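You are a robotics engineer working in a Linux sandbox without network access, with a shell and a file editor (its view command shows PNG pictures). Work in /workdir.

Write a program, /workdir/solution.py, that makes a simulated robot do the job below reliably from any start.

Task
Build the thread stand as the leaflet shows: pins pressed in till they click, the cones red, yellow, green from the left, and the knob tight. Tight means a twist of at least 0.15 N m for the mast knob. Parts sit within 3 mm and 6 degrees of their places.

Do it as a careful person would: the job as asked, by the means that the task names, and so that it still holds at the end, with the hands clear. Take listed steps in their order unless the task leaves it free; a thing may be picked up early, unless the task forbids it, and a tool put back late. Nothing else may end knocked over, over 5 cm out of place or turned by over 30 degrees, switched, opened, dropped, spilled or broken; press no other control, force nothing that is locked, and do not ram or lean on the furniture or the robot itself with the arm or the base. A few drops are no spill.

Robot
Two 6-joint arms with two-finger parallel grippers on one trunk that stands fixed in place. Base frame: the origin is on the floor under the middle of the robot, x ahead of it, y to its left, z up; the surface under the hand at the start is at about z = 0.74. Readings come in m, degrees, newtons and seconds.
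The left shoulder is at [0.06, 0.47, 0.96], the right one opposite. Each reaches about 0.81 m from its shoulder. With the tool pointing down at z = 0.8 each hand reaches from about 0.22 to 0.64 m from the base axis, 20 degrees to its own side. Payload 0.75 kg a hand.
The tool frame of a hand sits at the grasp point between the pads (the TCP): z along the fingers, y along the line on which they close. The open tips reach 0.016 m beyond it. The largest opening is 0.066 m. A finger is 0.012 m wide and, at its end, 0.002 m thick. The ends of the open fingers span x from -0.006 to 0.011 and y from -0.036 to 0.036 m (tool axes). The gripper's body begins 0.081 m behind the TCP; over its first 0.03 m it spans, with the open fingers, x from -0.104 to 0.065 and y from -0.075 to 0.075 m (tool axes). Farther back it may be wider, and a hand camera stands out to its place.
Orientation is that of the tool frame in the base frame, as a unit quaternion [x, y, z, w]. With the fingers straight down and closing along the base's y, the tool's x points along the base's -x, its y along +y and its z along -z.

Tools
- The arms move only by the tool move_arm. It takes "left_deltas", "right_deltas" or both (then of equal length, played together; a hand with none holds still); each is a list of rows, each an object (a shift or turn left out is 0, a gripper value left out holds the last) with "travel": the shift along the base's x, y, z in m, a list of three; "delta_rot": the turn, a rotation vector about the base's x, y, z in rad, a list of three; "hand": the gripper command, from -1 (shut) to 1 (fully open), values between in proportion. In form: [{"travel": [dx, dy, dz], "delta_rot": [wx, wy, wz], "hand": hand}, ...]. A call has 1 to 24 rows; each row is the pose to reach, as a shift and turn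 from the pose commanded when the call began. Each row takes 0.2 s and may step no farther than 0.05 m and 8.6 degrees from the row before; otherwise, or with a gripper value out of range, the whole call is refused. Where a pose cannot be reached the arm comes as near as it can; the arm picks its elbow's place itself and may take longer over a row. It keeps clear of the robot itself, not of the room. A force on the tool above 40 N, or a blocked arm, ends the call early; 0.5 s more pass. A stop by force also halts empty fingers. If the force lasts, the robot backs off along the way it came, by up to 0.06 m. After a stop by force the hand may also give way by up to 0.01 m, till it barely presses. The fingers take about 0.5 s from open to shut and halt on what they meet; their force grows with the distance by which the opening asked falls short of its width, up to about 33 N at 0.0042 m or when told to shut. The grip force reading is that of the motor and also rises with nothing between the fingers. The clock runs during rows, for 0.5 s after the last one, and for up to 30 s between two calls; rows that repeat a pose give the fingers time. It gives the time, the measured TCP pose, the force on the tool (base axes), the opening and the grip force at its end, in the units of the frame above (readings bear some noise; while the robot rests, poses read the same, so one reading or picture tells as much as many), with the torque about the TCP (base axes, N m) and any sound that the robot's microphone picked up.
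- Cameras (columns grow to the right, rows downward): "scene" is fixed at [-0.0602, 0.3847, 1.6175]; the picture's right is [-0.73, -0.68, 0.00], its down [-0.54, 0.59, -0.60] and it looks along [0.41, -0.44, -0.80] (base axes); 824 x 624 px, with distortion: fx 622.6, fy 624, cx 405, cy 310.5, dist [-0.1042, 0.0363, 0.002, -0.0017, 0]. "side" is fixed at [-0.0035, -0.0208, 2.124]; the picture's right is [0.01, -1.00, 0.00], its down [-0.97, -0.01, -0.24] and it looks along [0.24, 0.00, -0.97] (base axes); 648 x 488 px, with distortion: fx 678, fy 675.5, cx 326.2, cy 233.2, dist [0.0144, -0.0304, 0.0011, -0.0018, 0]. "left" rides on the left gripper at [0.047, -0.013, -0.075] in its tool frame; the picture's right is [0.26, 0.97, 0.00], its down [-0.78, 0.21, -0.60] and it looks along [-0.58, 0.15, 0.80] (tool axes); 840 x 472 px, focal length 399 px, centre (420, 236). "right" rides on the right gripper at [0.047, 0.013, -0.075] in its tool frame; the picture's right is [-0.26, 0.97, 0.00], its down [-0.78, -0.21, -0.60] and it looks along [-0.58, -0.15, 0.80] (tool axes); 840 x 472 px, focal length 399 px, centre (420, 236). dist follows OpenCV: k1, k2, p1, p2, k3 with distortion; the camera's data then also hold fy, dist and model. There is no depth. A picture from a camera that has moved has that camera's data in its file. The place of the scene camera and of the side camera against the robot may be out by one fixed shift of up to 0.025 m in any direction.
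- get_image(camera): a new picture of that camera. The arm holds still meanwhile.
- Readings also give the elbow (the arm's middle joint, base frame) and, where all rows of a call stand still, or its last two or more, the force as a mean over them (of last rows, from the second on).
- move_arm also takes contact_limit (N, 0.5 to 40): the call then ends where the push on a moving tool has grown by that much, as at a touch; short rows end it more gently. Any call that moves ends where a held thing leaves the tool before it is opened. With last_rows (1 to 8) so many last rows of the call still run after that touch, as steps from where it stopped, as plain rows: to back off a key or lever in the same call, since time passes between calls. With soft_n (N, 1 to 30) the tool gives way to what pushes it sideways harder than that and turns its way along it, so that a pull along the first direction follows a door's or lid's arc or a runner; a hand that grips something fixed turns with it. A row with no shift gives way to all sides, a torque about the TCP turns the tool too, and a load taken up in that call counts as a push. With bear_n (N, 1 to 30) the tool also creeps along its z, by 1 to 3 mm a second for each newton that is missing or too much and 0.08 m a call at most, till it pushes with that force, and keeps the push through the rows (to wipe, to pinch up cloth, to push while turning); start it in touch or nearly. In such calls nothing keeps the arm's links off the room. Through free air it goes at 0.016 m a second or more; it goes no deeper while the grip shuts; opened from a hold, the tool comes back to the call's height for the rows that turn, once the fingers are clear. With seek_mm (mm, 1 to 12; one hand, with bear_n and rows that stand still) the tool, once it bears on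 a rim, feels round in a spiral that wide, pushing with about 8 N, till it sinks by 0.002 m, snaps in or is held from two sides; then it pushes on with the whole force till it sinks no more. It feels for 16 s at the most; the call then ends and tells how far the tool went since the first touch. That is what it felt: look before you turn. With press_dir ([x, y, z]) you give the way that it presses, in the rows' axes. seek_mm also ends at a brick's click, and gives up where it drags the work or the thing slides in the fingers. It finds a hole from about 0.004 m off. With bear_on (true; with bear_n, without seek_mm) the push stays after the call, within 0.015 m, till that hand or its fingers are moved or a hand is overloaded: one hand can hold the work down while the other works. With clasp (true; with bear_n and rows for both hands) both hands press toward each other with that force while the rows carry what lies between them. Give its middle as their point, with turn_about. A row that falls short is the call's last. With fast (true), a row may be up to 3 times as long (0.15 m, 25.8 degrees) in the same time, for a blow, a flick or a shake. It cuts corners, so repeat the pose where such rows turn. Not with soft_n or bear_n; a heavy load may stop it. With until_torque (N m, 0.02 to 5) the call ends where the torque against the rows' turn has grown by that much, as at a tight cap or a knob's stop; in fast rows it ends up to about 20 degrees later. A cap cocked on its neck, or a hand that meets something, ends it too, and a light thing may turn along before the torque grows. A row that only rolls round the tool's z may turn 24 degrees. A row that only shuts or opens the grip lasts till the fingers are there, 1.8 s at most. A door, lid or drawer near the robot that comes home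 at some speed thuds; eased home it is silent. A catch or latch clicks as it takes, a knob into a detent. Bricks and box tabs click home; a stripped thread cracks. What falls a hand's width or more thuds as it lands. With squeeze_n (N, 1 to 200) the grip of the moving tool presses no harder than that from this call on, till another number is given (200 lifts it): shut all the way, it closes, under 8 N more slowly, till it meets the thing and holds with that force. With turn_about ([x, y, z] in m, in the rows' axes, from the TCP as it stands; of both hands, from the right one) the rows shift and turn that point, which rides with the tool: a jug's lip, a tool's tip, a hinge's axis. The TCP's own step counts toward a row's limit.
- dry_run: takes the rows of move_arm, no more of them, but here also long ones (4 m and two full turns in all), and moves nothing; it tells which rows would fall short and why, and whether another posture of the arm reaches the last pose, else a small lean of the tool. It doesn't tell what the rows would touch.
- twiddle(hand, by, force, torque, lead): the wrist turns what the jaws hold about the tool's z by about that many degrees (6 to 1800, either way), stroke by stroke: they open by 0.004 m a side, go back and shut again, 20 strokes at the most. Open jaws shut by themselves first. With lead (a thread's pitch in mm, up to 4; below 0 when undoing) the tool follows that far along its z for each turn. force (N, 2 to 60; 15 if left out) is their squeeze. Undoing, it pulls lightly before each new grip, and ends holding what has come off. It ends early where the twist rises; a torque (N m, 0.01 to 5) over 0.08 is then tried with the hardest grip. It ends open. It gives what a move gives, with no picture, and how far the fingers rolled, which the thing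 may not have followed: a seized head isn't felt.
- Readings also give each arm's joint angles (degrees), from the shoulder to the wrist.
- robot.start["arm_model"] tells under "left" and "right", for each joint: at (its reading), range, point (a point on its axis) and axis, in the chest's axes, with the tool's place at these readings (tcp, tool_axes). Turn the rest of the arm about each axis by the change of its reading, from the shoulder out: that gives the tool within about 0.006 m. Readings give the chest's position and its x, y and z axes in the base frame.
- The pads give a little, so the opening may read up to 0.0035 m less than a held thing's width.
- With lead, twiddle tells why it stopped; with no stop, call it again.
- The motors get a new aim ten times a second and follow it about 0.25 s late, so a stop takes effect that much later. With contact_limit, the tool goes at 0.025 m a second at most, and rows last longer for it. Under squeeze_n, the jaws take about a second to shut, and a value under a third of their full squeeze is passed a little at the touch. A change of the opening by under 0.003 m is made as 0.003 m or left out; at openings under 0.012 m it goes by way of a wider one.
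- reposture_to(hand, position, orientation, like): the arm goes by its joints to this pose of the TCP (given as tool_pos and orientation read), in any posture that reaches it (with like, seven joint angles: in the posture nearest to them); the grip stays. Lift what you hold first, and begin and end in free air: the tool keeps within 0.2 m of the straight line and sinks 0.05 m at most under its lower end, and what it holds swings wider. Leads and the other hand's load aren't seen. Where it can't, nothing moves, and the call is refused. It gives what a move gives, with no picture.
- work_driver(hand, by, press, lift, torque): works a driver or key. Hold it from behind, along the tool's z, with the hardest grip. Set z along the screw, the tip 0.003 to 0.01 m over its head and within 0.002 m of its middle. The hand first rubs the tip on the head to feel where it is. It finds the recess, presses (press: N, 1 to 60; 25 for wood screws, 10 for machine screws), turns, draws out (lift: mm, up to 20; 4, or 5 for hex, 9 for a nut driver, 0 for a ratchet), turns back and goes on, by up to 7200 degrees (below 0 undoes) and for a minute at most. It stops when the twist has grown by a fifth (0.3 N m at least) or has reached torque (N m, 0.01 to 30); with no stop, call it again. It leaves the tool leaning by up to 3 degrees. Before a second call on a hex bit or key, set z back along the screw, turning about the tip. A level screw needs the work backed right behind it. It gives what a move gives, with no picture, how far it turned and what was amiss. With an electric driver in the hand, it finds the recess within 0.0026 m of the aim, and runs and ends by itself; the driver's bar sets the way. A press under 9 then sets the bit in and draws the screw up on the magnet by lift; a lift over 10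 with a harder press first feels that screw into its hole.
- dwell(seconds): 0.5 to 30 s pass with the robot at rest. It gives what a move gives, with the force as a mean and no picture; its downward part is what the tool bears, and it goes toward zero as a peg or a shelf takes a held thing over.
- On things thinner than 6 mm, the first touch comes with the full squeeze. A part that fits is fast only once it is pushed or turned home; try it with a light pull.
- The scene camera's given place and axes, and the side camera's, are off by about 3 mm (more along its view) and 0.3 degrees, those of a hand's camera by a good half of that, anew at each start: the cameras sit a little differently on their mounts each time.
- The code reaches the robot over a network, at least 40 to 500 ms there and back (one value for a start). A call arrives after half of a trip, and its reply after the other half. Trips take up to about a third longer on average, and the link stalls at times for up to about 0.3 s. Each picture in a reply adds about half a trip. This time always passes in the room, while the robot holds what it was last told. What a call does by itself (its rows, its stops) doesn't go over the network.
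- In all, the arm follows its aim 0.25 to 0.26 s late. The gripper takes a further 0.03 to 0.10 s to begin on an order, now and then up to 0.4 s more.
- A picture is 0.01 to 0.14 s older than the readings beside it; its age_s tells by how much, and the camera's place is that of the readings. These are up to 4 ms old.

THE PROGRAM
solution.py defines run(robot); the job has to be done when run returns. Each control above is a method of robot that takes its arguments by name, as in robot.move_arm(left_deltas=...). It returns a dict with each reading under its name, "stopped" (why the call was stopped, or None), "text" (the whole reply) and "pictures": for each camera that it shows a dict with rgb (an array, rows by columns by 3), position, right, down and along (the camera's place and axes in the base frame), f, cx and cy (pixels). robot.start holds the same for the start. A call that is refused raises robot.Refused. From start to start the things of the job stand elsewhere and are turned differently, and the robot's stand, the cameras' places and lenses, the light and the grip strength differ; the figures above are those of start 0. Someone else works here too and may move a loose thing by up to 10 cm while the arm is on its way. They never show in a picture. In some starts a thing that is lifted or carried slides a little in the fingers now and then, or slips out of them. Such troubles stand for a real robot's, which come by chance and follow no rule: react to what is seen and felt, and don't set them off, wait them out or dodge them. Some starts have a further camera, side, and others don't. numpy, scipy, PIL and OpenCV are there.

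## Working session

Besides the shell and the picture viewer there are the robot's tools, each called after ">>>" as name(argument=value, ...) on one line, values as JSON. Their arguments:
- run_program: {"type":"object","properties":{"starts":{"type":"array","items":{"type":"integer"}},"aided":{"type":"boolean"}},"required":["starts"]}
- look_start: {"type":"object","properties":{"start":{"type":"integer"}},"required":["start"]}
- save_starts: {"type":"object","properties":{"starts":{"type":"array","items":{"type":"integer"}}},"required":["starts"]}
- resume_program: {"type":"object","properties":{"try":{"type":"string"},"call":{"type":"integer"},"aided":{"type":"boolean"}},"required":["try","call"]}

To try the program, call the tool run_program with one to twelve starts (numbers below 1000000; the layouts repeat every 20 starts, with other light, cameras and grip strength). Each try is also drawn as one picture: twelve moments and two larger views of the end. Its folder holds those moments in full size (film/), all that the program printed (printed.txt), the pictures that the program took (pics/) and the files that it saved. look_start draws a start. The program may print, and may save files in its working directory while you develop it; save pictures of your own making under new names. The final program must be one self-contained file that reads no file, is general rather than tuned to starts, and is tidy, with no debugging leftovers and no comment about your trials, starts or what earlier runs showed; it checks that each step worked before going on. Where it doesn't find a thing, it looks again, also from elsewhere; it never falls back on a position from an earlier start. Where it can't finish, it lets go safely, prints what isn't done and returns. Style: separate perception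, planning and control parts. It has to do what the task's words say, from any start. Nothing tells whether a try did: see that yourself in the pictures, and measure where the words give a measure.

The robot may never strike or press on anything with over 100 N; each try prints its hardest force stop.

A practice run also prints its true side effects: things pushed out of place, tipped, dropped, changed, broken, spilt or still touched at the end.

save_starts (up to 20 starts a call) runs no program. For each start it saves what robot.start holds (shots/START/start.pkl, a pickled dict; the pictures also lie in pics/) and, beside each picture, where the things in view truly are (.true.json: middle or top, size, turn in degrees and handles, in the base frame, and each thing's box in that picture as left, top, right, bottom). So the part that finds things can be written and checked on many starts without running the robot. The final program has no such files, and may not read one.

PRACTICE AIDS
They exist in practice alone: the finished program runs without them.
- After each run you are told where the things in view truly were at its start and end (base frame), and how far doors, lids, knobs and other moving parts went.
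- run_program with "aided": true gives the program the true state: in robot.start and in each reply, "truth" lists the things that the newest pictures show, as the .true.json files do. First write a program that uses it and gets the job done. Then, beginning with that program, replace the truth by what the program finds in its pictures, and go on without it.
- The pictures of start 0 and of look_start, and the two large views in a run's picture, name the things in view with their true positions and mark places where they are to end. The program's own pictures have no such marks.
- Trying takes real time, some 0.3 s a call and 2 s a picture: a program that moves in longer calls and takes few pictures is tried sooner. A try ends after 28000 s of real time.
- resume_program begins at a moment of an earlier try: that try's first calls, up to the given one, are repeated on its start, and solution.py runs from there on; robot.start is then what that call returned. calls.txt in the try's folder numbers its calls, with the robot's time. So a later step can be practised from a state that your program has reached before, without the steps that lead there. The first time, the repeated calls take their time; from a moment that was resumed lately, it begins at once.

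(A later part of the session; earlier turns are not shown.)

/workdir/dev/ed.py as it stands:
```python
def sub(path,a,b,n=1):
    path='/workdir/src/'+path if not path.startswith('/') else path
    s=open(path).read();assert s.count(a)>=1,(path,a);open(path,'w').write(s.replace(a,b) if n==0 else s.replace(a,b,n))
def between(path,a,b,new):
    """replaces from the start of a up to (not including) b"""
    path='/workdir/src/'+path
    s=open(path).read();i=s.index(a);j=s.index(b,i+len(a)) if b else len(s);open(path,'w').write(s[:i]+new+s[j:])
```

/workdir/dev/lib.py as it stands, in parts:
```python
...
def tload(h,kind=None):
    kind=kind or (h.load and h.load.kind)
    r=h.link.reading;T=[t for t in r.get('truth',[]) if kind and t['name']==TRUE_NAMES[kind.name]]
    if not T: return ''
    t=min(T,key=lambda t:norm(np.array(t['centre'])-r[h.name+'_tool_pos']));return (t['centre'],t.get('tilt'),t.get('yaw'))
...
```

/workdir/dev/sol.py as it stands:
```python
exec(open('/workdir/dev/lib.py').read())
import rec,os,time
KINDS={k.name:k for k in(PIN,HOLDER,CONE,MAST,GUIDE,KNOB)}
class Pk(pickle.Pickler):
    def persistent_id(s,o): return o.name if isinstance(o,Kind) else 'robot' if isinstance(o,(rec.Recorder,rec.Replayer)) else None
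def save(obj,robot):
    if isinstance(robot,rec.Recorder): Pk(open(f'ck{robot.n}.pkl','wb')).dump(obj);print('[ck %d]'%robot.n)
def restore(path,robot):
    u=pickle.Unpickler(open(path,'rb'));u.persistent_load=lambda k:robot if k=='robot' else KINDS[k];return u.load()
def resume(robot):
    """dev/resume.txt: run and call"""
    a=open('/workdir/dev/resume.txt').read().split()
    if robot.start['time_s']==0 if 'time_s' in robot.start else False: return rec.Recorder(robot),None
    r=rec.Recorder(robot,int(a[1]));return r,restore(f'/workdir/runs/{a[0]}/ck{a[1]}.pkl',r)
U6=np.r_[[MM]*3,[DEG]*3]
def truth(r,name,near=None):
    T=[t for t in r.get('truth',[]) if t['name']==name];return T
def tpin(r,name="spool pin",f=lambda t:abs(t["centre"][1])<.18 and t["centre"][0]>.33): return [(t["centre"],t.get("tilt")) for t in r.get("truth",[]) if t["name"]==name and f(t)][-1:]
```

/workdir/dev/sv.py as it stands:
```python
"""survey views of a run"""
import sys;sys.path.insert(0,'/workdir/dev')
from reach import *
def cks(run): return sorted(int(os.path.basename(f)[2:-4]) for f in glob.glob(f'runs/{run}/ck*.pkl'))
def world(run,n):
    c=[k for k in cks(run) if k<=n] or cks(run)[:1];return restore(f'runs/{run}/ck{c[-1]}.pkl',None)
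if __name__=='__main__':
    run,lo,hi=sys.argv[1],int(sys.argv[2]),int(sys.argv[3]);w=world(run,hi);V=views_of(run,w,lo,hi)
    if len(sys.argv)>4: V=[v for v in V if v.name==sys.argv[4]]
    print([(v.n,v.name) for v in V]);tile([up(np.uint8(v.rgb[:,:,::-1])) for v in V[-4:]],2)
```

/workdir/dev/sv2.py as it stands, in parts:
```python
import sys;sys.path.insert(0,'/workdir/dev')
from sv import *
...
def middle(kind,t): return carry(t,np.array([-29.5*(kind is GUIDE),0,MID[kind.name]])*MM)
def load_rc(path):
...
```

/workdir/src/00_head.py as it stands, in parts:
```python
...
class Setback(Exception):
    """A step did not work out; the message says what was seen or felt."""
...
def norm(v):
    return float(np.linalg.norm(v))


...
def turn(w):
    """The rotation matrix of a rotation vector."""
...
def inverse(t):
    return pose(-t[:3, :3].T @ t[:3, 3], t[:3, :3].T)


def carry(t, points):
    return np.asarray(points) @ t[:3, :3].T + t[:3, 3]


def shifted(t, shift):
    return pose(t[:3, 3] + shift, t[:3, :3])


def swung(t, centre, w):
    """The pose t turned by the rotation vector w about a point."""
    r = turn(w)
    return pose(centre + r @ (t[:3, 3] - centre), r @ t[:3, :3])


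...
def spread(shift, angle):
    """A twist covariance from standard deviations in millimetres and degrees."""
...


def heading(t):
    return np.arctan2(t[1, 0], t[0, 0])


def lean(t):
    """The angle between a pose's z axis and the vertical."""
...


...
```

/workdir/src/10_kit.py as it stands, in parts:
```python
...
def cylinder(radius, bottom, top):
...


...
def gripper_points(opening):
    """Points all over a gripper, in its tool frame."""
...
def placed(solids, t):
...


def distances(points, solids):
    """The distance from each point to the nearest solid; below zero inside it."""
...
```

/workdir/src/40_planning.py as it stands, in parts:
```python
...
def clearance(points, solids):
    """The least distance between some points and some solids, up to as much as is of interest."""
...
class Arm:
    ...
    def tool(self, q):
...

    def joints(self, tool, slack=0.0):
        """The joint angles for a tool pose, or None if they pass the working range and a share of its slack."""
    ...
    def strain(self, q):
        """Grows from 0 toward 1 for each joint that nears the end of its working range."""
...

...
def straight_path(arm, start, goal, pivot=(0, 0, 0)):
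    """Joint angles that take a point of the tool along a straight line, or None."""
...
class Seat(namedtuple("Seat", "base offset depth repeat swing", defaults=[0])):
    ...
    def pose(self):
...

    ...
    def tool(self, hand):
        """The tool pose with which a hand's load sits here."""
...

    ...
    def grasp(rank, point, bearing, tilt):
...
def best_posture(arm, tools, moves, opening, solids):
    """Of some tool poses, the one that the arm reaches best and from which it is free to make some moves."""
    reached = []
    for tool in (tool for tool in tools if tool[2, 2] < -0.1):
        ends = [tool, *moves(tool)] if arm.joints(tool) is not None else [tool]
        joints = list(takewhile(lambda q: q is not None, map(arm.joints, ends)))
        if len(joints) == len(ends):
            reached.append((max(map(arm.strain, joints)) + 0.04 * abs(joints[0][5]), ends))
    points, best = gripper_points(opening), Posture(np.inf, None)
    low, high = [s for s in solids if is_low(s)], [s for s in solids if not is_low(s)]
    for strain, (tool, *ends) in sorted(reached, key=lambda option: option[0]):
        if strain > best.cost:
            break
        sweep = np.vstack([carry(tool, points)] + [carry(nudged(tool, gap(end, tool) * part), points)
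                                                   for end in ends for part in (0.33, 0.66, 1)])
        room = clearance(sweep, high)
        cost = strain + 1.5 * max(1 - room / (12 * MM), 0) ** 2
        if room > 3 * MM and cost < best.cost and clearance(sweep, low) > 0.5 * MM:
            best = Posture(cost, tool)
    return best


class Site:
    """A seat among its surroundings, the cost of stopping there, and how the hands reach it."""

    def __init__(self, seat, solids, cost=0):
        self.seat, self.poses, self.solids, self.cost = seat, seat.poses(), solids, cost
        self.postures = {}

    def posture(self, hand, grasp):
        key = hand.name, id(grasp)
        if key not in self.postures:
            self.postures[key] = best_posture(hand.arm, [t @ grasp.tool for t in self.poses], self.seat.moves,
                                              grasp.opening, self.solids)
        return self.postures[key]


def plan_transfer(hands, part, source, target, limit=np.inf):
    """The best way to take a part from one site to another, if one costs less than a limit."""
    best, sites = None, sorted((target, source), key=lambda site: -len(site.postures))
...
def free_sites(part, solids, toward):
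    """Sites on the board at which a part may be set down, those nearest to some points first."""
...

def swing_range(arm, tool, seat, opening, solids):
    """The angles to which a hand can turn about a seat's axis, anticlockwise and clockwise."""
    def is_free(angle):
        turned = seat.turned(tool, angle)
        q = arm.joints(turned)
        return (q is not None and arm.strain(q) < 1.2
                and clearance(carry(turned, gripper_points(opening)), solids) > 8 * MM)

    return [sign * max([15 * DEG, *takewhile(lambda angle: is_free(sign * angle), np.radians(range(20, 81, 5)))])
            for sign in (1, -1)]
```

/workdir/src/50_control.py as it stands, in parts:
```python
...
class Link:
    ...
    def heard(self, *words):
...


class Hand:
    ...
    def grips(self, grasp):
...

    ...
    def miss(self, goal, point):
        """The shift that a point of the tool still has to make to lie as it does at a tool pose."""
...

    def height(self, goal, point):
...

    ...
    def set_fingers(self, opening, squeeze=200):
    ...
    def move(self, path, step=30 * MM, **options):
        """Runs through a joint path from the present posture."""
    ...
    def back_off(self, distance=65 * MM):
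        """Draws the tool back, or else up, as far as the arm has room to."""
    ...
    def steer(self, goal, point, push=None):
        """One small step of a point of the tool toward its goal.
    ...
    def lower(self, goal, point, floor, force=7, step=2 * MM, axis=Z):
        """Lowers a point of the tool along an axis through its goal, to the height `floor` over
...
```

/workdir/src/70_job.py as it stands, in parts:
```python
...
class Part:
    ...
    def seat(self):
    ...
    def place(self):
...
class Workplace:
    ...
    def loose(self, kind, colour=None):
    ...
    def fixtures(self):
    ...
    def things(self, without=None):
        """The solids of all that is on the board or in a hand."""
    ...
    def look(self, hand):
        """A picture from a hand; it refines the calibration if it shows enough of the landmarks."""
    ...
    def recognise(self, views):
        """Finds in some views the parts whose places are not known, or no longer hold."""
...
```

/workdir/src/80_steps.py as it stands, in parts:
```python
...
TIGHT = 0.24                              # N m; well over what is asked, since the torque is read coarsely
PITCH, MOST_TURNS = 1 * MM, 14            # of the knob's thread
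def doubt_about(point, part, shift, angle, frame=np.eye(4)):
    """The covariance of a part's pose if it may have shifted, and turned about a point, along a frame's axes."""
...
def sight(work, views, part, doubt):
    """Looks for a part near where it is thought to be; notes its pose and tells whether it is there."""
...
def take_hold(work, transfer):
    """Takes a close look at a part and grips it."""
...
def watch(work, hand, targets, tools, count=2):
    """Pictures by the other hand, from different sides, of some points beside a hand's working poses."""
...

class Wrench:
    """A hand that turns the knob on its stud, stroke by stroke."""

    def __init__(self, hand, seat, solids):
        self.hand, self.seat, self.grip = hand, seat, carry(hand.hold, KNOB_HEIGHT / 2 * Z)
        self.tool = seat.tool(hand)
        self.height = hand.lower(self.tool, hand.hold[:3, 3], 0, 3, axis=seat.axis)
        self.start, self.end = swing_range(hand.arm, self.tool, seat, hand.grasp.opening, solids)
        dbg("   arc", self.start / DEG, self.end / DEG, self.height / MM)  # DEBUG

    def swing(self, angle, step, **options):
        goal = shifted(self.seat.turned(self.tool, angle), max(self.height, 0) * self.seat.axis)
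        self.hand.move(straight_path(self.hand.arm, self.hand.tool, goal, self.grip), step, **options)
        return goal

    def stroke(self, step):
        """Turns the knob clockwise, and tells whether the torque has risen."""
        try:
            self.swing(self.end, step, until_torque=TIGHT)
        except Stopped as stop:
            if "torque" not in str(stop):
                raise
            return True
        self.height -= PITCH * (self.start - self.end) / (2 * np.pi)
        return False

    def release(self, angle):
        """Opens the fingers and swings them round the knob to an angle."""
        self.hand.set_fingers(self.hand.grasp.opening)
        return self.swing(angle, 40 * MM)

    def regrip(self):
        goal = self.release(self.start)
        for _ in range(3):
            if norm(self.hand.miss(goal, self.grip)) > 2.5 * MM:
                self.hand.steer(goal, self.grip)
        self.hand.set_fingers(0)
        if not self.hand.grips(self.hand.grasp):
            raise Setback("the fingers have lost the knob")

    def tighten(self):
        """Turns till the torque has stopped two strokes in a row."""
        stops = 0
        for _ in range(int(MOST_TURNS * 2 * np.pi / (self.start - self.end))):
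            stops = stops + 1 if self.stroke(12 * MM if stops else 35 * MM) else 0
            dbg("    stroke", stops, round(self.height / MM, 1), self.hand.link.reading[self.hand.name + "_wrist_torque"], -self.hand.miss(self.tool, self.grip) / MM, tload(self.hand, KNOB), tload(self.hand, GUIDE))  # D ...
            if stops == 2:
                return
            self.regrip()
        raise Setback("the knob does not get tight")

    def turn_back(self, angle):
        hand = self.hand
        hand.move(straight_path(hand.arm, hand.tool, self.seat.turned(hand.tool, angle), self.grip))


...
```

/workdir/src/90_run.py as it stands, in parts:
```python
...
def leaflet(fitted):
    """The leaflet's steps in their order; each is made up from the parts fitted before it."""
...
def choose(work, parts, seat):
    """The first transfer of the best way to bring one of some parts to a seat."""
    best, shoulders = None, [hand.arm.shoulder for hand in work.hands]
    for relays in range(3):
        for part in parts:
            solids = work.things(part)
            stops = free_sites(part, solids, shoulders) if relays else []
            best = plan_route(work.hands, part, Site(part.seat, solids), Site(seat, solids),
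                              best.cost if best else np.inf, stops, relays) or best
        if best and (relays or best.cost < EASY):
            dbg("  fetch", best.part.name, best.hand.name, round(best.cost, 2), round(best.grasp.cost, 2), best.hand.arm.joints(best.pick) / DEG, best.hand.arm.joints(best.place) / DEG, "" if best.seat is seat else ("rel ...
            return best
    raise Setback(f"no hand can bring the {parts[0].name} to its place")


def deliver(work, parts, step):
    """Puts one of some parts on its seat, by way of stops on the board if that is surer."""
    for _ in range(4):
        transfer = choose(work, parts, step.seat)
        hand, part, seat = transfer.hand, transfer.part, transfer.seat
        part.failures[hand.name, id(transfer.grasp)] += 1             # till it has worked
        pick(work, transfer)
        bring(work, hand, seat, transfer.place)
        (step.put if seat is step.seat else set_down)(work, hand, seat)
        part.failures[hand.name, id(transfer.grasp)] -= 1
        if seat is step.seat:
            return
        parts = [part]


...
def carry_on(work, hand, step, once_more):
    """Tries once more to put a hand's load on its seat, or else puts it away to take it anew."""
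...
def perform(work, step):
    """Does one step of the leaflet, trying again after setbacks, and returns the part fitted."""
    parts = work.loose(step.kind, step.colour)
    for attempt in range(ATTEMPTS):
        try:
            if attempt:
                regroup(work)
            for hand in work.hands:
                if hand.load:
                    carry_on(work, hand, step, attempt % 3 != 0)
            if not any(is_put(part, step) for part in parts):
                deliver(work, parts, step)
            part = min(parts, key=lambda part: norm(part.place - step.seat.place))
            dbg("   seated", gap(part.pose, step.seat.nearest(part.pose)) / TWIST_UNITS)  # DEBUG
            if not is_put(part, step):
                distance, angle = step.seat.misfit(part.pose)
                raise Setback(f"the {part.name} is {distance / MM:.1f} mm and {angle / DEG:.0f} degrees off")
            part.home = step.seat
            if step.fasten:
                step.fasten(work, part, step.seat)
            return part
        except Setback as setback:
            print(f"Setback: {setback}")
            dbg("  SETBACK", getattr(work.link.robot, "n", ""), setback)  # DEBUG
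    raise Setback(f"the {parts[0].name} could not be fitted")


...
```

```bash
cd /workdir; cp -r src /tmp/src_036; cat > /tmp/e1.py <<'EOF'
import sys;sys.path.insert(0,'/workdir/dev')
from ed import *
between('80_steps.py','class Wrench:','', '''class Wrench:
    """A hand that has taken hold of the knob on its stud, and turns it stroke by stroke."""

    def __init__(self, work, knob, seat):
        site = Site(seat._replace(swing=30 * DEG), work.things(knob))
        transfer = plan_transfer(work.hands, knob, site, site)
        if transfer is None:
            raise Setback("no hand can turn the knob")
        take_hold(work, transfer._replace(pick=shifted(transfer.pick, knob.place - seat.place)))
        hand = transfer.hand
        self.hand, self.seat, self.tool = hand, seat, seat.tool(hand)
        self.grip = carry(hand.hold, KNOB_HEIGHT / 2 * Z)
        cones = [solid for part in work.fitted if part.kind is CONE for solid in part.solids]
        self.start, self.end = swing_range(hand.arm, self.tool, seat, work.fixtures() + cones)
        self.height = hand.height(self.tool, self.grip)

    def swing(self, angle, step, **options):
        goal = shifted(self.seat.turned(self.tool, angle), max(self.height, 0) * self.seat.axis)
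        self.hand.move(straight_path(self.hand.arm, self.hand.tool, goal, self.grip), step, **options)
        return goal

    def stroke(self, step):
        """Turns the knob clockwise, and tells whether the torque has risen."""
        try:
            self.swing(self.end, step, until_torque=TIGHT)
        except Stopped as stop:
            if "torque" not in str(stop):
                raise
            return True
        self.height -= PITCH * (self.start - self.end) / (2 * np.pi)
        return False

    def regrip(self):
        self.hand.set_fingers(FULL_OPENING)
        goal = self.swing(self.start, 40 * MM)
        for _ in range(3):
            if norm(self.hand.miss(goal, self.grip)) > 2.5 * MM:
                self.hand.steer(goal, self.grip)
        self.hand.set_fingers(0)
        if not self.hand.grips(self.hand.grasp):
            raise Setback("the fingers have lost the knob")

    def tighten(self):
        """Presses the knob on and turns it till the torque has stopped two strokes in a row."""
        self.height, stops = self.hand.lower(self.tool, self.hand.hold[:3, 3], 0, 3, axis=self.seat.axis), 0
        dbg("   arc", self.start / DEG, self.end / DEG, self.height / MM)  # DEBUG
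        for _ in range(int(MOST_TURNS * 2 * np.pi / (self.start - self.end))):
            stops = stops + 1 if self.stroke(12 * MM if stops else 35 * MM) else 0
            dbg("    stroke", stops, round(self.height / MM, 1), self.hand.link.reading[self.hand.name + "_wrist_torque"], -self.hand.miss(self.tool, self.grip) / MM, tload(self.hand, KNOB), tload(self.hand, GUIDE))  # DEBUG
            if self.hand.link.heard("crack"):
                raise Setback("the knob's thread has cracked")
            if stops == 2:
                return
            self.regrip()
        raise Setback("the knob does not get tight")

    def square_up(self, aside, angle):
        """Takes out a shift and a turn of the mast's top, within the play of its socket, and lets go."""
        hand = self.hand
        goal = shifted(swung(hand.tool, carry(hand.tool, self.grip), Z * np.clip(-angle, 0, 4 * DEG)), -aside)
        hand.move(straight_path(hand.arm, hand.tool, goal, self.grip))
        for _ in range(3):
            if norm(hand.miss(goal, self.grip)[:2]) > 0.8 * MM:
                hand.steer(goal, self.grip)
        hand.set_fingers(FULL_OPENING)
        hand.back_off()


def measure_top(work, hand, knob):
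    """Measures the mast and what is on it; returns how far the guide is shifted aside and turned."""
    mast, guide = knob.home.base, work.fitted[-1]
    targets = carry(mast.pose, np.outer([100, 130, 160, 180, 200], Z) * MM)
    views = watch(work, hand, targets, [hand.tool]) + [work.look(hand)]
    mast.pose = pose(mast.home.place, turn(Z * heading(mast.pose)))
    sight(work, views, mast, doubt_about((mast.place + SOCKET) / 2, mast, 0.3, [1, 1, 2]))
    guide.pose, knob.pose = guide.home.pose, knob.home.pose
    if not (sight(work, views, guide, spread([1.5, 1.5, 0.7], [1, 1, 2]))
            and sight(work, views, knob, spread([1.5, 1.5, 2], 1))):
        raise Setback("the top of the mast cannot be made out")
    dbg("   top", (guide.place - SOCKET)[:2] / MM, round(heading(guide.pose) / DEG, 1), (knob.place - guide.place) / MM, tload(hand, KNOB), tload(hand, GUIDE))  # DEBUG
    return (guide.place - SOCKET) * [1, 1, 0], heading(guide.pose)


def screw_tight(work, knob, seat):
    """Turns the knob that sits on the stud till it is tight, and squares the mast up again."""
    guide = work.fitted[-1]
    for attempt in range(3):
        wrench = Wrench(work, knob, seat)
        if attempt == 0:
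            wrench.tighten()
        wrench.square_up(*measure_top(work, wrench.hand, knob))
        aside, angle = measure_top(work, wrench.hand, knob)
        if (knob.place - guide.place)[2] > GUIDE_HEIGHT + 2 * MM:
            raise Setback("the knob has stopped short of the guide")
        if norm(aside) < 1.8 * MM and abs(angle) < 3.5 * DEG:
            return
    raise Setback("the mast does not stand straight")
''')
between('40_planning.py','def swing_range','', '''def swing_range(arm, tool, seat, solids):
    """The angles to which an open hand can turn about a seat's axis, anticlockwise and clockwise."""
    def is_free(angle):
        turned = seat.turned(tool, angle)
        q = arm.joints(turned)
        return (q is not None and arm.strain(q) < 1.2
                and clearance(carry(turned, gripper_points(FULL_OPENING)), solids) > 8 * MM)

    return [sign * max([15 * DEG, *takewhile(lambda angle: is_free(sign * angle), np.radians(range(20, 81, 5)))])
            for sign in (1, -1)]
''')
sub('90_run.py','''    """The first transfer of the best way to bring one of some parts to a seat."""''','''    """The first transfer of the best way to bring one of some parts to a seat, or None."""''')
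sub('90_run.py','''            return best
    raise Setback(f"no hand can bring the {parts[0].name} to its place")
''','''            break
    return best


def make_room(work, part):
    """A transfer that takes the nearest loose thing away from beside a part."""
    centre = middle(part.kind, part.pose)
    elbow_room = placed([cylinder(0.13, 4 * MM, 6 * MM)], pose(centre * [1, 1, 0]))
    near = {other: distances(centre[None], other.solids)[0] for other in work.parts
            if other is not part and other not in work.fitted}
    for other in sorted((other for other in near if near[other] < 0.12), key=near.get):
        solids = work.things(other)
        source = Site(other.seat, solids)
        for site in free_sites(other, solids + elbow_room, [other.place]):
            transfer = plan_transfer(work.hands, other, source, site, 2.5)
            if transfer:
                dbg("  make room", other.name, transfer.hand.name, round(transfer.cost, 2), other.place / MM, site.seat.place / MM)  # DEBUG
                return transfer
    raise Setback(f"no hand can bring the {part.name} to its place")
''')
sub('90_run.py','''    for _ in range(4):
        transfer = choose(work, parts, step.seat)
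''','''    for _ in range(7):
        transfer = choose(work, parts, step.seat) or make_room(work, parts[0])
''')
sub('90_run.py','''        parts = [part]
''','''        parts = [part] if part in parts else parts
''')
sub('90_run.py','carry_on(work, hand, step, attempt % 3 != 0)','carry_on(work, hand, step, hand.load in parts and attempt % 3 != 0)')
EOF
python3 /tmp/e1.py; cat dev/sv2.py; cat dev/t6.py
```

```text
import sys;sys.path.insert(0,'/workdir/dev')
from sv import *
import sol
MID={'pin':43.5,'holder':15,'cone':52.5,'mast':103,'knob':8,'thread guide':4.3}
def middle(kind,t): return carry(t,np.array([-29.5*(kind is GUIDE),0,MID[kind.name]])*MM)
def load_rc(path):
    w,V=restore(path,None)
    for v in V: v.rgb=np.float32(cv2.imdecode(v.rgb,1));v.channels={'colour':v.rgb}
    run,n=path.split('/')[1],int(path.split('rc')[-1][:-4]);tp=path[:-4].replace('/rc','/tr')+'.pkl'
    if not os.path.exists(tp):
        first,start,L=rec.load('runs/'+run);s0=rec.load('runs/'+run)[1]
        T=[t for c in L if n-26<=c[0]<=n for t in c[3].get('truth',[])];b=np.r_[[t for t in T if t['name']=='stand base'][0]['centre'][:2],.749]
        pickle.dump({(t['name'],tuple(np.array(t['centre'])-b),t.get('tilt')) for t in T},open(tp,'wb'))
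    return w,V,pickle.load(open(tp,'rb'))
def err(kind,t,T):
    return min(((norm(np.array(c)-middle(kind,t))/MM,tl) for nm,c,tl in T if nm==TRUE_NAMES[kind.name]),default=(999,0))
def show_spot(path,kind,si):
    w,V,T=load_rc(path)
    for p in w.parts:
        if p.kind is kind and p not in w.fitted: p.pose=None
    q=w.parts;w.parts=[p for p in q if p.kind is not kind];w.recognise(V);w.parts=q
    part=w.loose(kind)[0];w.screened(V,part)
    return [(round(err(kind,g,T)[0]),round(match(fit_resting(V,kind,g)),2)) for g in spot(V,kind,stances(kind,part.colour)[si],10)]
if __name__=='__main__':
    sol.dbg=lambda *a:0;sol.dump_survey=lambda *a:0
    for p in sys.argv[1:]:
        print(p,show_spot(p,PIN,1 if 'start16/rc2' in p else 0))
import sys;sys.path.insert(0,'/workdir/dev')
from reach import *
import sol
def ck2(run,step):
    w,n=ck(run,step)
    for p in w.parts: p.__dict__.update(depth=0,last_pose=None,origin=None,home=None,failures=Counter())
    return w,n
if __name__=='__main__':
  for s in (3,13):
    for i in range(12):
        w,n=ck2(f'035_start{s}',i);step=list(islice(leaflet(w.fitted),i,i+1))[0];t0=time.time()
        t=choose(w,w.loose(step.kind,step.colour),step.seat);print('    ',round(time.time()-t0,1))
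```

```bash
cd /workdir; python3 - <<'EOF'
import sys;sys.path.insert(0,'/workdir/dev')
from ed import *
sub('80_steps.py','''        self.height = hand.height(self.tool, self.grip)
''','''        self.height = 0                                   # of the knob over its seat
''')
EOF
cat > dev/t7.py <<'EOF'
import sys;sys.path.insert(0,'/workdir/dev')
from sv2 import *
import sol
sol.dump_survey=lambda *a:0
for path in sys.argv[1:]:
    w,V,T=load_rc(path);w.recognise(V)
    print(path,len(w.fitted),[(p.name,np.round(sol.middle(p.kind,p.pose)/MM),round(lean(p.pose)/DEG)) for p in w.parts if p not in w.fitted])
    i=len(w.fitted);step=list(islice(leaflet(w.fitted),i,i+1))[0]
    parts=[p for p in w.loose(step.kind,step.colour) if p.last_pose is not None]
    for k in range(7):
        t0=time.time()
        try: t=choose(w,parts,step.seat) or make_room(w,parts[0])
        except Setback as e: print(e);break
        print('    time',round(time.time()-t0,1))
        if t.seat is step.seat: break
        t.part.pose=t.place@inverse(t.grasp.tool);t.part.depth=0
EOF
ls runs/036_start1[567]/rc*.pkl; python3 dev/t7.py runs/036_start16/rc267.pkl runs/036_start15/rc354.pkl
```

```text
runs/036_start15/rc354.pkl
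runs/036_start15/rc44.pkl
runs/036_start16/rc241.pkl
runs/036_start16/rc267.pkl
runs/036_start16/rc44.pkl
runs/036_start17/rc395.pkl
runs/036_start17/rc45.pkl
runs/036_start17/rc704.pkl
runs/036_start17/rc912.pkl
   identify pin [(0.34, 2), (0.2, 0), (0.17, 0), (0.27, 0), (0.23, 0), (0.19, 0), (0.14, 0), (0.16, 0), (0.85, 90)]
   found pin 0.85 [ -78.11 -350.67    5.71] 90.35615782856625 None
runs/036_start16/rc267.pkl 2 [('red cone', array([ 13., 254.,  53.]), 0), ('yellow cone', array([119., 296.,  53.]), 0), ('green cone', array([-90., 193.,  52.]), 0), ('thread guide', array([ 108., -265.,   14.]), 0), ('mast', array([  58., -269.,   16.]), 90), ('holder', array([ -27., -200.,   15.]), 0), ('holder', array([ -27., -340.,   15.]), 0), ('holder', array([ -27., -270.,   15.]), 0), ('knob', array([-65., 321.,   8.]), 0), ('pin', array([ -64., -310.,    5.]), 90)]
  fetch pin right 10.79 4.65 [ 38.06  21.25 125.66   0.73  34.37 -33.02] [ 66.44  43.12  81.8    1.14  56.16 125.47] ('relay', array([-149.5 ,    5.24,    6.  ]), array([ 0.5 , -0.87,  0.  ]))
    time 30.8
  fetch pin right 2.67 2.31 [  46.29   42.83  103.66   79.9    51.17 -138.04] [39.67 48.89 65.46 36.93 83.28 58.39] 
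    time 3.7
   identify holder [(0.33, 1), (0.26, 0), (0.29, 0), (0.22, 0), (0.23, 0), (0.32, 0), (0.43, 96), (0.27, 96), (0.4, 96), (0.32, 96), (0.23, 96), (0.46, 180), (0.27, 180), (0.39, 180), (0.29, 180), (0.36, 180), (0.81, 53), (0.81, 52), (0.81, 53), (0.82, 53), (0.57, 167), (0.57, 163)]
   found holder 0.82 [ -63.44 -276.27   15.5 ] 52.920051545768764 None
runs/036_start15/rc354.pkl 3 [('red cone', array([  4., 198.,  53.]), 0), ('yellow cone', array([ 93., 264.,  53.]), 0), ('green cone', array([-84., 190.,  53.]), 0), ('thread guide', array([ 108., -265.,   15.]), 0), ('mast', array([  58., -269.,   17.]), 90), ('holder', array([  -5., -341.,   15.]), 0), ('holder', array([  -6., -191.,   15.]), 0), ('holder', array([ -54., -269.,   25.]), 53), ('knob', array([-99., 331.,   8.]), 0)]
  fetch holder right 1.56 0.77 [47.17 44.81 81.57 -0.47 84.66 13.24] [  62.15   51.14   66.68   17.85   73.89 -128.57] ('relay', array([-132.,  -80.,    0.]), array([0., 0., 1.]))
    time 2.3
  fetch holder left 0.05 0.0 [67.74 43.44 78.22  2.82 58.61 64.44] [ 44.85  29.21 102.73   3.73  47.15  -3.37] 
    time 0.1
```

```bash
cd /workdir; nproc; cat > dev/faults.py <<'EOF'
FAULTS={15:{0:(30,0),3:(60,55),6:(50,45)},16:{2:(40,15),9:(40,0),10:(40,0),11:(70,60)},
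18:{0:(0,0),4:(0,0),7:(0,0),9:(0,0),10:(0,0),11:(0,0)},19:{2:(10,5),5:(10,5),9:(10,5),10:(10,5)},
20:{1:(0,0),9:(80,0),10:(90,0)},21:{0:(20,10),9:(20,10),10:(20,10),11:(30,30)}}
EOF
grep -h "left the tool" -B3 runs/03*/dbg.txt | cut -c1-200 | head -20
```

```text
2
  fetch yellow cone left 0.4 0.36 [54.02 45.4  59.63  3.78 59.62 -6.43]
   sight yellow cone 0.87 86 [ 0.42  0.46 -0.07  0.06  0.12  0.  ] [0] s029
   width 0.0422 hold err [ 1.88  1.39  0.35 -0.44 -0.03  0.6 ]
  SETBACK the left arm stopped in row 6 (left hand): the held thing left the tool; the commanded pose is now the measured one
--
  fetch red cone left 0.0 0.0 [46.07 23.51 98.46 -0.9  59.36  1.9 ]
   sight red cone 0.82 85 [ 0.06  0.2  -0.41 -0.08 -0.13 -0.  ] [0] s028
   width 0.0437 hold err [ 0.69 -1.15 -0.44  0.19 -0.18 -0.42]
  SETBACK the left arm stopped in row 7 (left hand): the held thing left the tool; the commanded pose is now the measured one
```

>>> run_program(starts=[15,16,18,19,20,21], aided=true)

```text
start 15: the program ran to its end; ended at 2010 s after 1172 calls; force stops 0; side effects: none; picture: runs/037_start15/film.png
truly, at the start (base frame, m): cone holder middle [0.366, -0.111, 0.764], turned 75.0 degrees; serger cone middle [0.376, 0.278, 0.801], turned 180.0 degrees; cone holder middle [0.317, -0.19, 0.764], turned 170.0 degrees; serger cone middle [0.465, 0.344, 0.801], turned 57.0 degrees; cone holder middle [0.367, -0.261, 0.764], turned -139.0 degrees; serger cone middle [0.288, 0.27, 0.801], turned 100.0 degrees; square mast middle [0.43, -0.188, 0.766], turned 3.0 degrees; thread guide middle [0.509, -0.185, 0.763], turned 90.0 degrees; spool pin middle [0.27, -0.12, 0.795], turned -90.0 degrees; spool pin middle [0.27, -0.18, 0.795], turned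 -90.0 degrees; spool pin middle [0.27, -0.24, 0.795], turned -90.0 degrees; mast knob middle [0.273, 0.41, 0.757], turned 30.0 degrees; stand base middle [0.372, 0.08, 0.772], turned -90.0 degrees; cone stand board middle [0.38, 0.08, 0.751], turned -90.0 degrees; thread stand leaflet middle [0.625, 0.08, 0.883], turned -90.0 degrees
truly, at the end (base frame, m): serger cone middle [0.352, 0.165, 0.817], turned 60.0 degrees; cone holder middle [0.352, -0.004, 0.78], turned 105.0 degrees; serger cone middle [0.352, 0.079, 0.817], turned 27.0 degrees; cone holder middle [0.353, 0.08, 0.78], turned -31.0 degrees; serger cone middle [0.353, -0.005, 0.817], turned 176.0 degrees; square mast middle [0.415, 0.08, 0.868], turned 88.0 degrees; thread guide middle [0.386, 0.079, 0.954], turned -89.0 degrees; spool pin middle [0.352, -0.005, 0.798], turned -77.0 degrees; spool pin middle [0.352, 0.165, 0.798], turned 1.0 degrees; spool pin middle [0.352, 0.08, 0.798], turned -16.0 degrees; mast knob middle [0.415, 0.08, 0.967], turned 87.0 degrees; orange t-shirt middle [0.371, 0.626, 0.777], its own corners (two of the hem, then the upper outer ends) [[0.375, 0.547, 0.746], [0.367, 0.619, 0.746], [0.469, 0.675, 0.746], [0.294, 0.571, 0.746]], the middle of its top edge [0.394, 0.71, 0.75], 20% lying open; dryer basket middle [0.38, 0.623, 0.785], turned 0.0 degrees
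Setback: injected drop
Setback: injected drop
Setback: injected drop
The thread stand is built.

start 16: the program ran to its end; ended at 1310 s after 510 calls; force stops 0; side effects: none; picture: runs/037_start16/film.png
truly, at the start (base frame, m): cone holder middle [0.345, -0.17, 0.764], turned -90.0 degrees; serger cone middle [0.385, 0.284, 0.801], turned 106.0 degrees; cone holder middle [0.345, -0.24, 0.764], turned -90.0 degrees; serger cone middle [0.491, 0.325, 0.801], turned 87.0 degrees; cone holder middle [0.345, -0.31, 0.764], turned -90.0 degrees; serger cone middle [0.282, 0.223, 0.801], turned 33.0 degrees; square mast middle [0.43, -0.238, 0.766], turned 0.0 degrees; thread guide middle [0.509, -0.235, 0.763], turned 90.0 degrees; spool pin middle [0.27, -0.17, 0.795], turned -90.0 degrees; spool pin middle [0.27, -0.23, 0.795], turned -90.0 degrees; spool pin middle [0.27, -0.29, 0.795], turned -90.0 degrees; mast knob middle [0.307, 0.351, 0.757], turned -79.0 degrees; stand base middle [0.372, 0.03, 0.772], turned -90.0 degrees; cone stand board middle [0.38, 0.03, 0.751], turned -90.0 degrees; thread stand leaflet middle [0.625, 0.03, 0.883], turned -90.0 degrees
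truly, at the end (base frame, m): cone holder middle [0.272, -0.053, 0.764], turned -90.0 degrees; serger cone middle [0.385, 0.284, 0.801], turned 106.0 degrees; cone holder middle [0.477, -0.102, 0.764], turned -49.0 degrees; serger cone middle [0.491, 0.325, 0.801], turned 87.0 degrees; cone holder middle [0.268, -0.105, 0.764], turned -90.0 degrees; serger cone middle [0.282, 0.223, 0.801], turned 33.0 degrees; square mast middle [0.467, 0.037, 0.756], turned -14.0 degrees; thread guide middle [0.509, -0.235, 0.763], turned 90.0 degrees; spool pin middle [0.352, 0.115, 0.798], turned -29.0 degrees; spool pin middle [0.352, 0.03, 0.798], turned -75.0 degrees; spool pin middle [0.31, -0.278, 0.755], turned -25.0 degrees; mast knob middle [0.307, 0.351, 0.757], turned -79.0 degrees; orange t-shirt middle [0.371, 0.576, 0.777], its own corners (two of the hem, then the upper outer ends) [[0.375, 0.497, 0.746], [0.367, 0.569, 0.746], [0.469, 0.625, 0.746], [0.294, 0.521, 0.746]], the middle of its top edge [0.394, 0.66, 0.75], 20% lying open; dryer basket middle [0.38, 0.573, 0.785], turned 0.0 degrees
Setback: injected drop
Setback: the fingers closed to 0 mm on the pin
Setback: no hand can bring the pin to its place
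Setback: no hand can bring the pin to its place
Setback: no hand can bring the pin to its place
Setback: no hand can bring the pin to its place
Setback: no hand can bring the pin to its place
Setback: no hand can bring the pin to its place
Not finished, as the pin could not be fitted. Not fitted: red cone, yellow cone, green cone, thread guide, mast, holder, holder, holder, knob, pin.

start 18: the program ran to its end; ended at 882 s after 384 calls; force stops 0; side effects: none; picture: runs/037_start18/film.png
truly, at the start (base frame, m): cone holder middle [0.375, -0.096, 0.764], turned 155.0 degrees; serger cone middle [0.38, 0.3, 0.801], turned -90.0 degrees; cone holder middle [0.335, -0.205, 0.764], turned 35.0 degrees; serger cone middle [0.41, 0.38, 0.801], turned -150.0 degrees; cone holder middle [0.367, -0.285, 0.764], turned -2.0 degrees; serger cone middle [0.307, 0.265, 0.801], turned 102.0 degrees; square mast middle [0.43, -0.188, 0.766], turned 1.0 degrees; thread guide middle [0.509, -0.185, 0.763], turned 90.0 degrees; spool pin middle [0.27, -0.12, 0.795], turned -90.0 degrees; spool pin middle [0.27, -0.18, 0.795], turned -90.0 degrees; spool pin middle [0.27, -0.24, 0.795], turned -90.0 degrees; mast knob middle [0.304, 0.365, 0.757], turned 167.0 degrees; stand base middle [0.372, 0.08, 0.772], turned -90.0 degrees; cone stand board middle [0.38, 0.08, 0.751], turned -90.0 degrees; thread stand leaflet middle [0.625, 0.08, 0.883], turned -90.0 degrees
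truly, at the end (base frame, m): cone holder middle [0.375, -0.096, 0.764], turned 155.0 degrees; serger cone middle [0.38, 0.3, 0.801], turned -90.0 degrees; cone holder middle [0.335, -0.205, 0.764], turned 35.0 degrees; serger cone middle [0.41, 0.38, 0.801], turned -150.0 degrees; cone holder middle [0.367, -0.285, 0.764], turned -2.0 degrees; serger cone middle [0.301, 0.292, 0.801], turned 117.0 degrees; square mast middle [0.43, -0.188, 0.766], turned -10.0 degrees; thread guide middle [0.509, -0.185, 0.763], turned 90.0 degrees; spool pin middle [0.352, 0.165, 0.798], turned -51.0 degrees; spool pin middle [0.355, 0.129, 0.771], turned 165.0 degrees; spool pin middle [0.352, 0.081, 0.798], turned -152.0 degrees; mast knob middle [0.304, 0.365, 0.757], turned 167.0 degrees; orange t-shirt middle [0.371, 0.626, 0.777], its own corners (two of the hem, then the upper outer ends) [[0.375, 0.547, 0.746], [0.367, 0.619, 0.746], [0.469, 0.675, 0.746], [0.294, 0.571, 0.746]], the middle of its top edge [0.394, 0.71, 0.75], 20% lying open; dryer basket middle [0.38, 0.623, 0.785], turned 0.0 degrees
Setback: injected drop
Setback: the pin is not where it should be
Setback: no hand can bring the pin to its place
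Setback: no hand can bring the pin to its place
Setback: no hand can bring the pin to its place
Setback: no hand can bring the pin to its place
Setback: no hand can bring the pin to its place
Setback: no hand can bring the pin to its place
Setback: no hand can bring the pin to its place
Setback: no hand can bring the pin to its place
Not finished, as the pin could not be fitted. Not fitted: red cone, yellow cone, green cone, thread guide, mast, holder, holder, holder, knob, pin.

start 19: the program ran to its end; ended at 626 s after 263 calls; force stops 0; side effects: none; picture: runs/037_start19/film.png
truly, at the start (base frame, m): cone holder middle [0.283, -0.346, 0.764], turned 117.0 degrees; serger cone middle [0.413, 0.213, 0.801], turned -93.0 degrees; cone holder middle [0.328, -0.235, 0.764], turned 22.0 degrees; serger cone middle [0.44, 0.345, 0.801], turned 82.0 degrees; cone holder middle [0.345, -0.31, 0.764], turned -90.0 degrees; serger cone middle [0.278, 0.261, 0.801], turned 34.0 degrees; square mast middle [0.43, -0.238, 0.766], turned 2.0 degrees; thread guide middle [0.509, -0.235, 0.763], turned 90.0 degrees; spool pin middle [0.27, -0.17, 0.795], turned -90.0 degrees; spool pin middle [0.27, -0.23, 0.795], turned -90.0 degrees; spool pin middle [0.27, -0.29, 0.795], turned -90.0 degrees; mast knob middle [0.346, 0.311, 0.757], turned 93.0 degrees; stand base middle [0.372, 0.03, 0.772], turned -90.0 degrees; cone stand board middle [0.38, 0.03, 0.751], turned -90.0 degrees; thread stand leaflet middle [0.627, 0.029, 0.883], turned -90.0 degrees
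truly, at the end (base frame, m): cone holder middle [0.283, -0.346, 0.764], turned 117.0 degrees; serger cone middle [0.413, 0.213, 0.801], turned -93.0 degrees; cone holder middle [0.328, -0.235, 0.764], turned 22.0 degrees; serger cone middle [0.44, 0.345, 0.801], turned 82.0 degrees; cone holder middle [0.345, -0.31, 0.764], turned -90.0 degrees; serger cone middle [0.278, 0.261, 0.801], turned 34.0 degrees; square mast middle [0.43, -0.238, 0.766], turned -5.0 degrees; thread guide middle [0.509, -0.235, 0.763], turned 90.0 degrees; spool pin middle [0.352, 0.115, 0.798], turned -152.0 degrees; spool pin middle [0.352, 0.031, 0.798], turned -134.0 degrees; spool pin middle [0.295, -0.265, 0.777], turned -68.0 degrees; mast knob middle [0.346, 0.311, 0.757], turned 93.0 degrees; orange t-shirt middle [0.371, 0.576, 0.777], its own corners (two of the hem, then the upper outer ends) [[0.375, 0.497, 0.746], [0.367, 0.569, 0.746], [0.469, 0.625, 0.746], [0.294, 0.521, 0.746]], the middle of its top edge [0.394, 0.66, 0.75], 20% lying open; dryer basket middle [0.38, 0.573, 0.785], turned 0.0 degrees
Setback: injected drop
Setback: no hand can bring the pin to its place
Setback: no hand can bring the pin to its place
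Setback: no hand can bring the pin to its place
Setback: no hand can bring the pin to its place
Setback: no hand can bring the pin to its place
Setback: no hand can bring the pin to its place
Setback: no hand can bring the pin to its place
Not finished, as the pin could not be fitted. Not fitted: red cone, yellow cone, green cone, thread guide, mast, holder, holder, holder, knob, pin.

start 20: the program ran to its end; ended at 2167 s after 1145 calls; force stops 0; side effects: none; picture: runs/037_start20/film.png
truly, at the start (base frame, m): cone holder middle [0.345, -0.22, 0.764], turned -90.0 degrees; serger cone middle [0.412, 0.172, 0.801], turned -51.0 degrees; cone holder middle [0.383, -0.287, 0.764], turned 86.0 degrees; serger cone middle [0.518, 0.277, 0.801], turned 43.0 degrees; cone holder middle [0.345, -0.36, 0.764], turned -90.0 degrees; serger cone middle [0.29, 0.2, 0.801], turned -90.0 degrees; square mast middle [0.43, -0.288, 0.766], turned 2.0 degrees; thread guide middle [0.509, -0.285, 0.763], turned 90.0 degrees; spool pin middle [0.27, -0.22, 0.795], turned -90.0 degrees; spool pin middle [0.27, -0.28, 0.795], turned -90.0 degrees; spool pin middle [0.27, -0.34, 0.795], turned -90.0 degrees; mast knob middle [0.262, 0.267, 0.757], turned 21.0 degrees; stand base middle [0.372, -0.02, 0.772], turned -90.0 degrees; cone stand board middle [0.38, -0.02, 0.751], turned -90.0 degrees; thread stand leaflet middle [0.625, -0.02, 0.883], turned -90.0 degrees
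truly, at the end (base frame, m): cone holder middle [0.353, -0.02, 0.78], turned -76.0 degrees; serger cone middle [0.353, 0.064, 0.817], turned -67.0 degrees; cone holder middle [0.353, 0.066, 0.78], turned -168.0 degrees; serger cone middle [0.352, -0.02, 0.817], turned 13.0 degrees; cone holder middle [0.352, -0.105, 0.78], turned -90.0 degrees; serger cone middle [0.351, -0.107, 0.817], turned -150.0 degrees; square mast middle [0.415, -0.02, 0.868], turned 0.0 degrees; thread guide middle [0.387, -0.018, 0.954], turned -93.0 degrees; spool pin middle [0.352, 0.065, 0.798], turned -134.0 degrees; spool pin middle [0.352, -0.105, 0.798], turned -79.0 degrees; spool pin middle [0.352, -0.02, 0.798], turned -61.0 degrees; mast knob middle [0.415, -0.02, 0.967], turned 83.0 degrees; orange t-shirt middle [0.371, 0.526, 0.777], its own corners (two of the hem, then the upper outer ends) [[0.375, 0.447, 0.746], [0.367, 0.519, 0.746], [0.469, 0.575, 0.746], [0.294, 0.471, 0.746]], the middle of its top edge [0.394, 0.61, 0.75], 20% lying open; dryer basket middle [0.38, 0.523, 0.785], turned 0.0 degrees
Setback: injected drop
Setback: injected drop
Setback: injected drop
The thread stand is built.

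start 21: the program ran to its end; ended at 913 s after 379 calls; force stops 0; side effects: none; picture: runs/037_start21/film.png
truly, at the start (base frame, m): cone holder middle [0.383, -0.179, 0.764], turned 46.0 degrees; serger cone middle [0.377, 0.23, 0.801], turned 69.0 degrees; cone holder middle [0.345, -0.24, 0.764], turned -90.0 degrees; serger cone middle [0.42, 0.357, 0.801], turned -14.0 degrees; cone holder middle [0.345, -0.31, 0.764], turned -90.0 degrees; serger cone middle [0.264, 0.259, 0.801], turned -84.0 degrees; square mast middle [0.43, -0.238, 0.766], turned 0.0 degrees; thread guide middle [0.509, -0.235, 0.763], turned 90.0 degrees; spool pin middle [0.27, -0.17, 0.795], turned -90.0 degrees; spool pin middle [0.27, -0.23, 0.795], turned -90.0 degrees; spool pin middle [0.27, -0.29, 0.795], turned -90.0 degrees; mast knob middle [0.343, 0.333, 0.757], turned 59.0 degrees; stand base middle [0.372, 0.03, 0.772], turned -90.0 degrees; cone stand board middle [0.38, 0.03, 0.751], turned -90.0 degrees; thread stand leaflet middle [0.625, 0.03, 0.883], turned -90.0 degrees
truly, at the end (base frame, m): cone holder middle [0.394, -0.261, 0.764], turned 0.0 degrees; serger cone middle [0.377, 0.23, 0.801], turned 69.0 degrees; cone holder middle [0.477, -0.101, 0.764], turned -1.0 degrees; serger cone middle [0.42, 0.357, 0.801], turned -14.0 degrees; cone holder middle [0.345, -0.31, 0.764], turned -90.0 degrees; serger cone middle [0.264, 0.259, 0.801], turned -84.0 degrees; square mast middle [0.43, -0.238, 0.766], turned -9.0 degrees; thread guide middle [0.509, -0.235, 0.763], turned 90.0 degrees; spool pin middle [0.3, -0.113, 0.755], turned 31.0 degrees; spool pin middle [0.352, 0.115, 0.798], turned -152.0 degrees; spool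 pin middle [0.352, 0.029, 0.798], turned -152.0 degrees; mast knob middle [0.343, 0.333, 0.757], turned 59.0 degrees; orange t-shirt middle [0.371, 0.576, 0.777], its own corners (two of the hem, then the upper outer ends) [[0.375, 0.497, 0.746], [0.367, 0.569, 0.746], [0.469, 0.625, 0.746], [0.294, 0.521, 0.746]], the middle of its top edge [0.394, 0.66, 0.75], 20% lying open; dryer basket middle [0.38, 0.573, 0.785], turned 0.0 degrees
Setback: injected drop
Setback: the holder is not where it should be
Setback: no hand can bring the pin to its place
Setback: no hand can bring the pin to its place
Setback: no hand can bring the pin to its place
Setback: no hand can bring the pin to its place
Setback: no hand can bring the pin to its place
Setback: no hand can bring the pin to its place
Setback: no hand can bring the pin to its place
Not finished, as the pin could not be fitted. Not fitted: red cone, yellow cone, green cone, thread guide, mast, holder, holder, holder, knob, pin.
```

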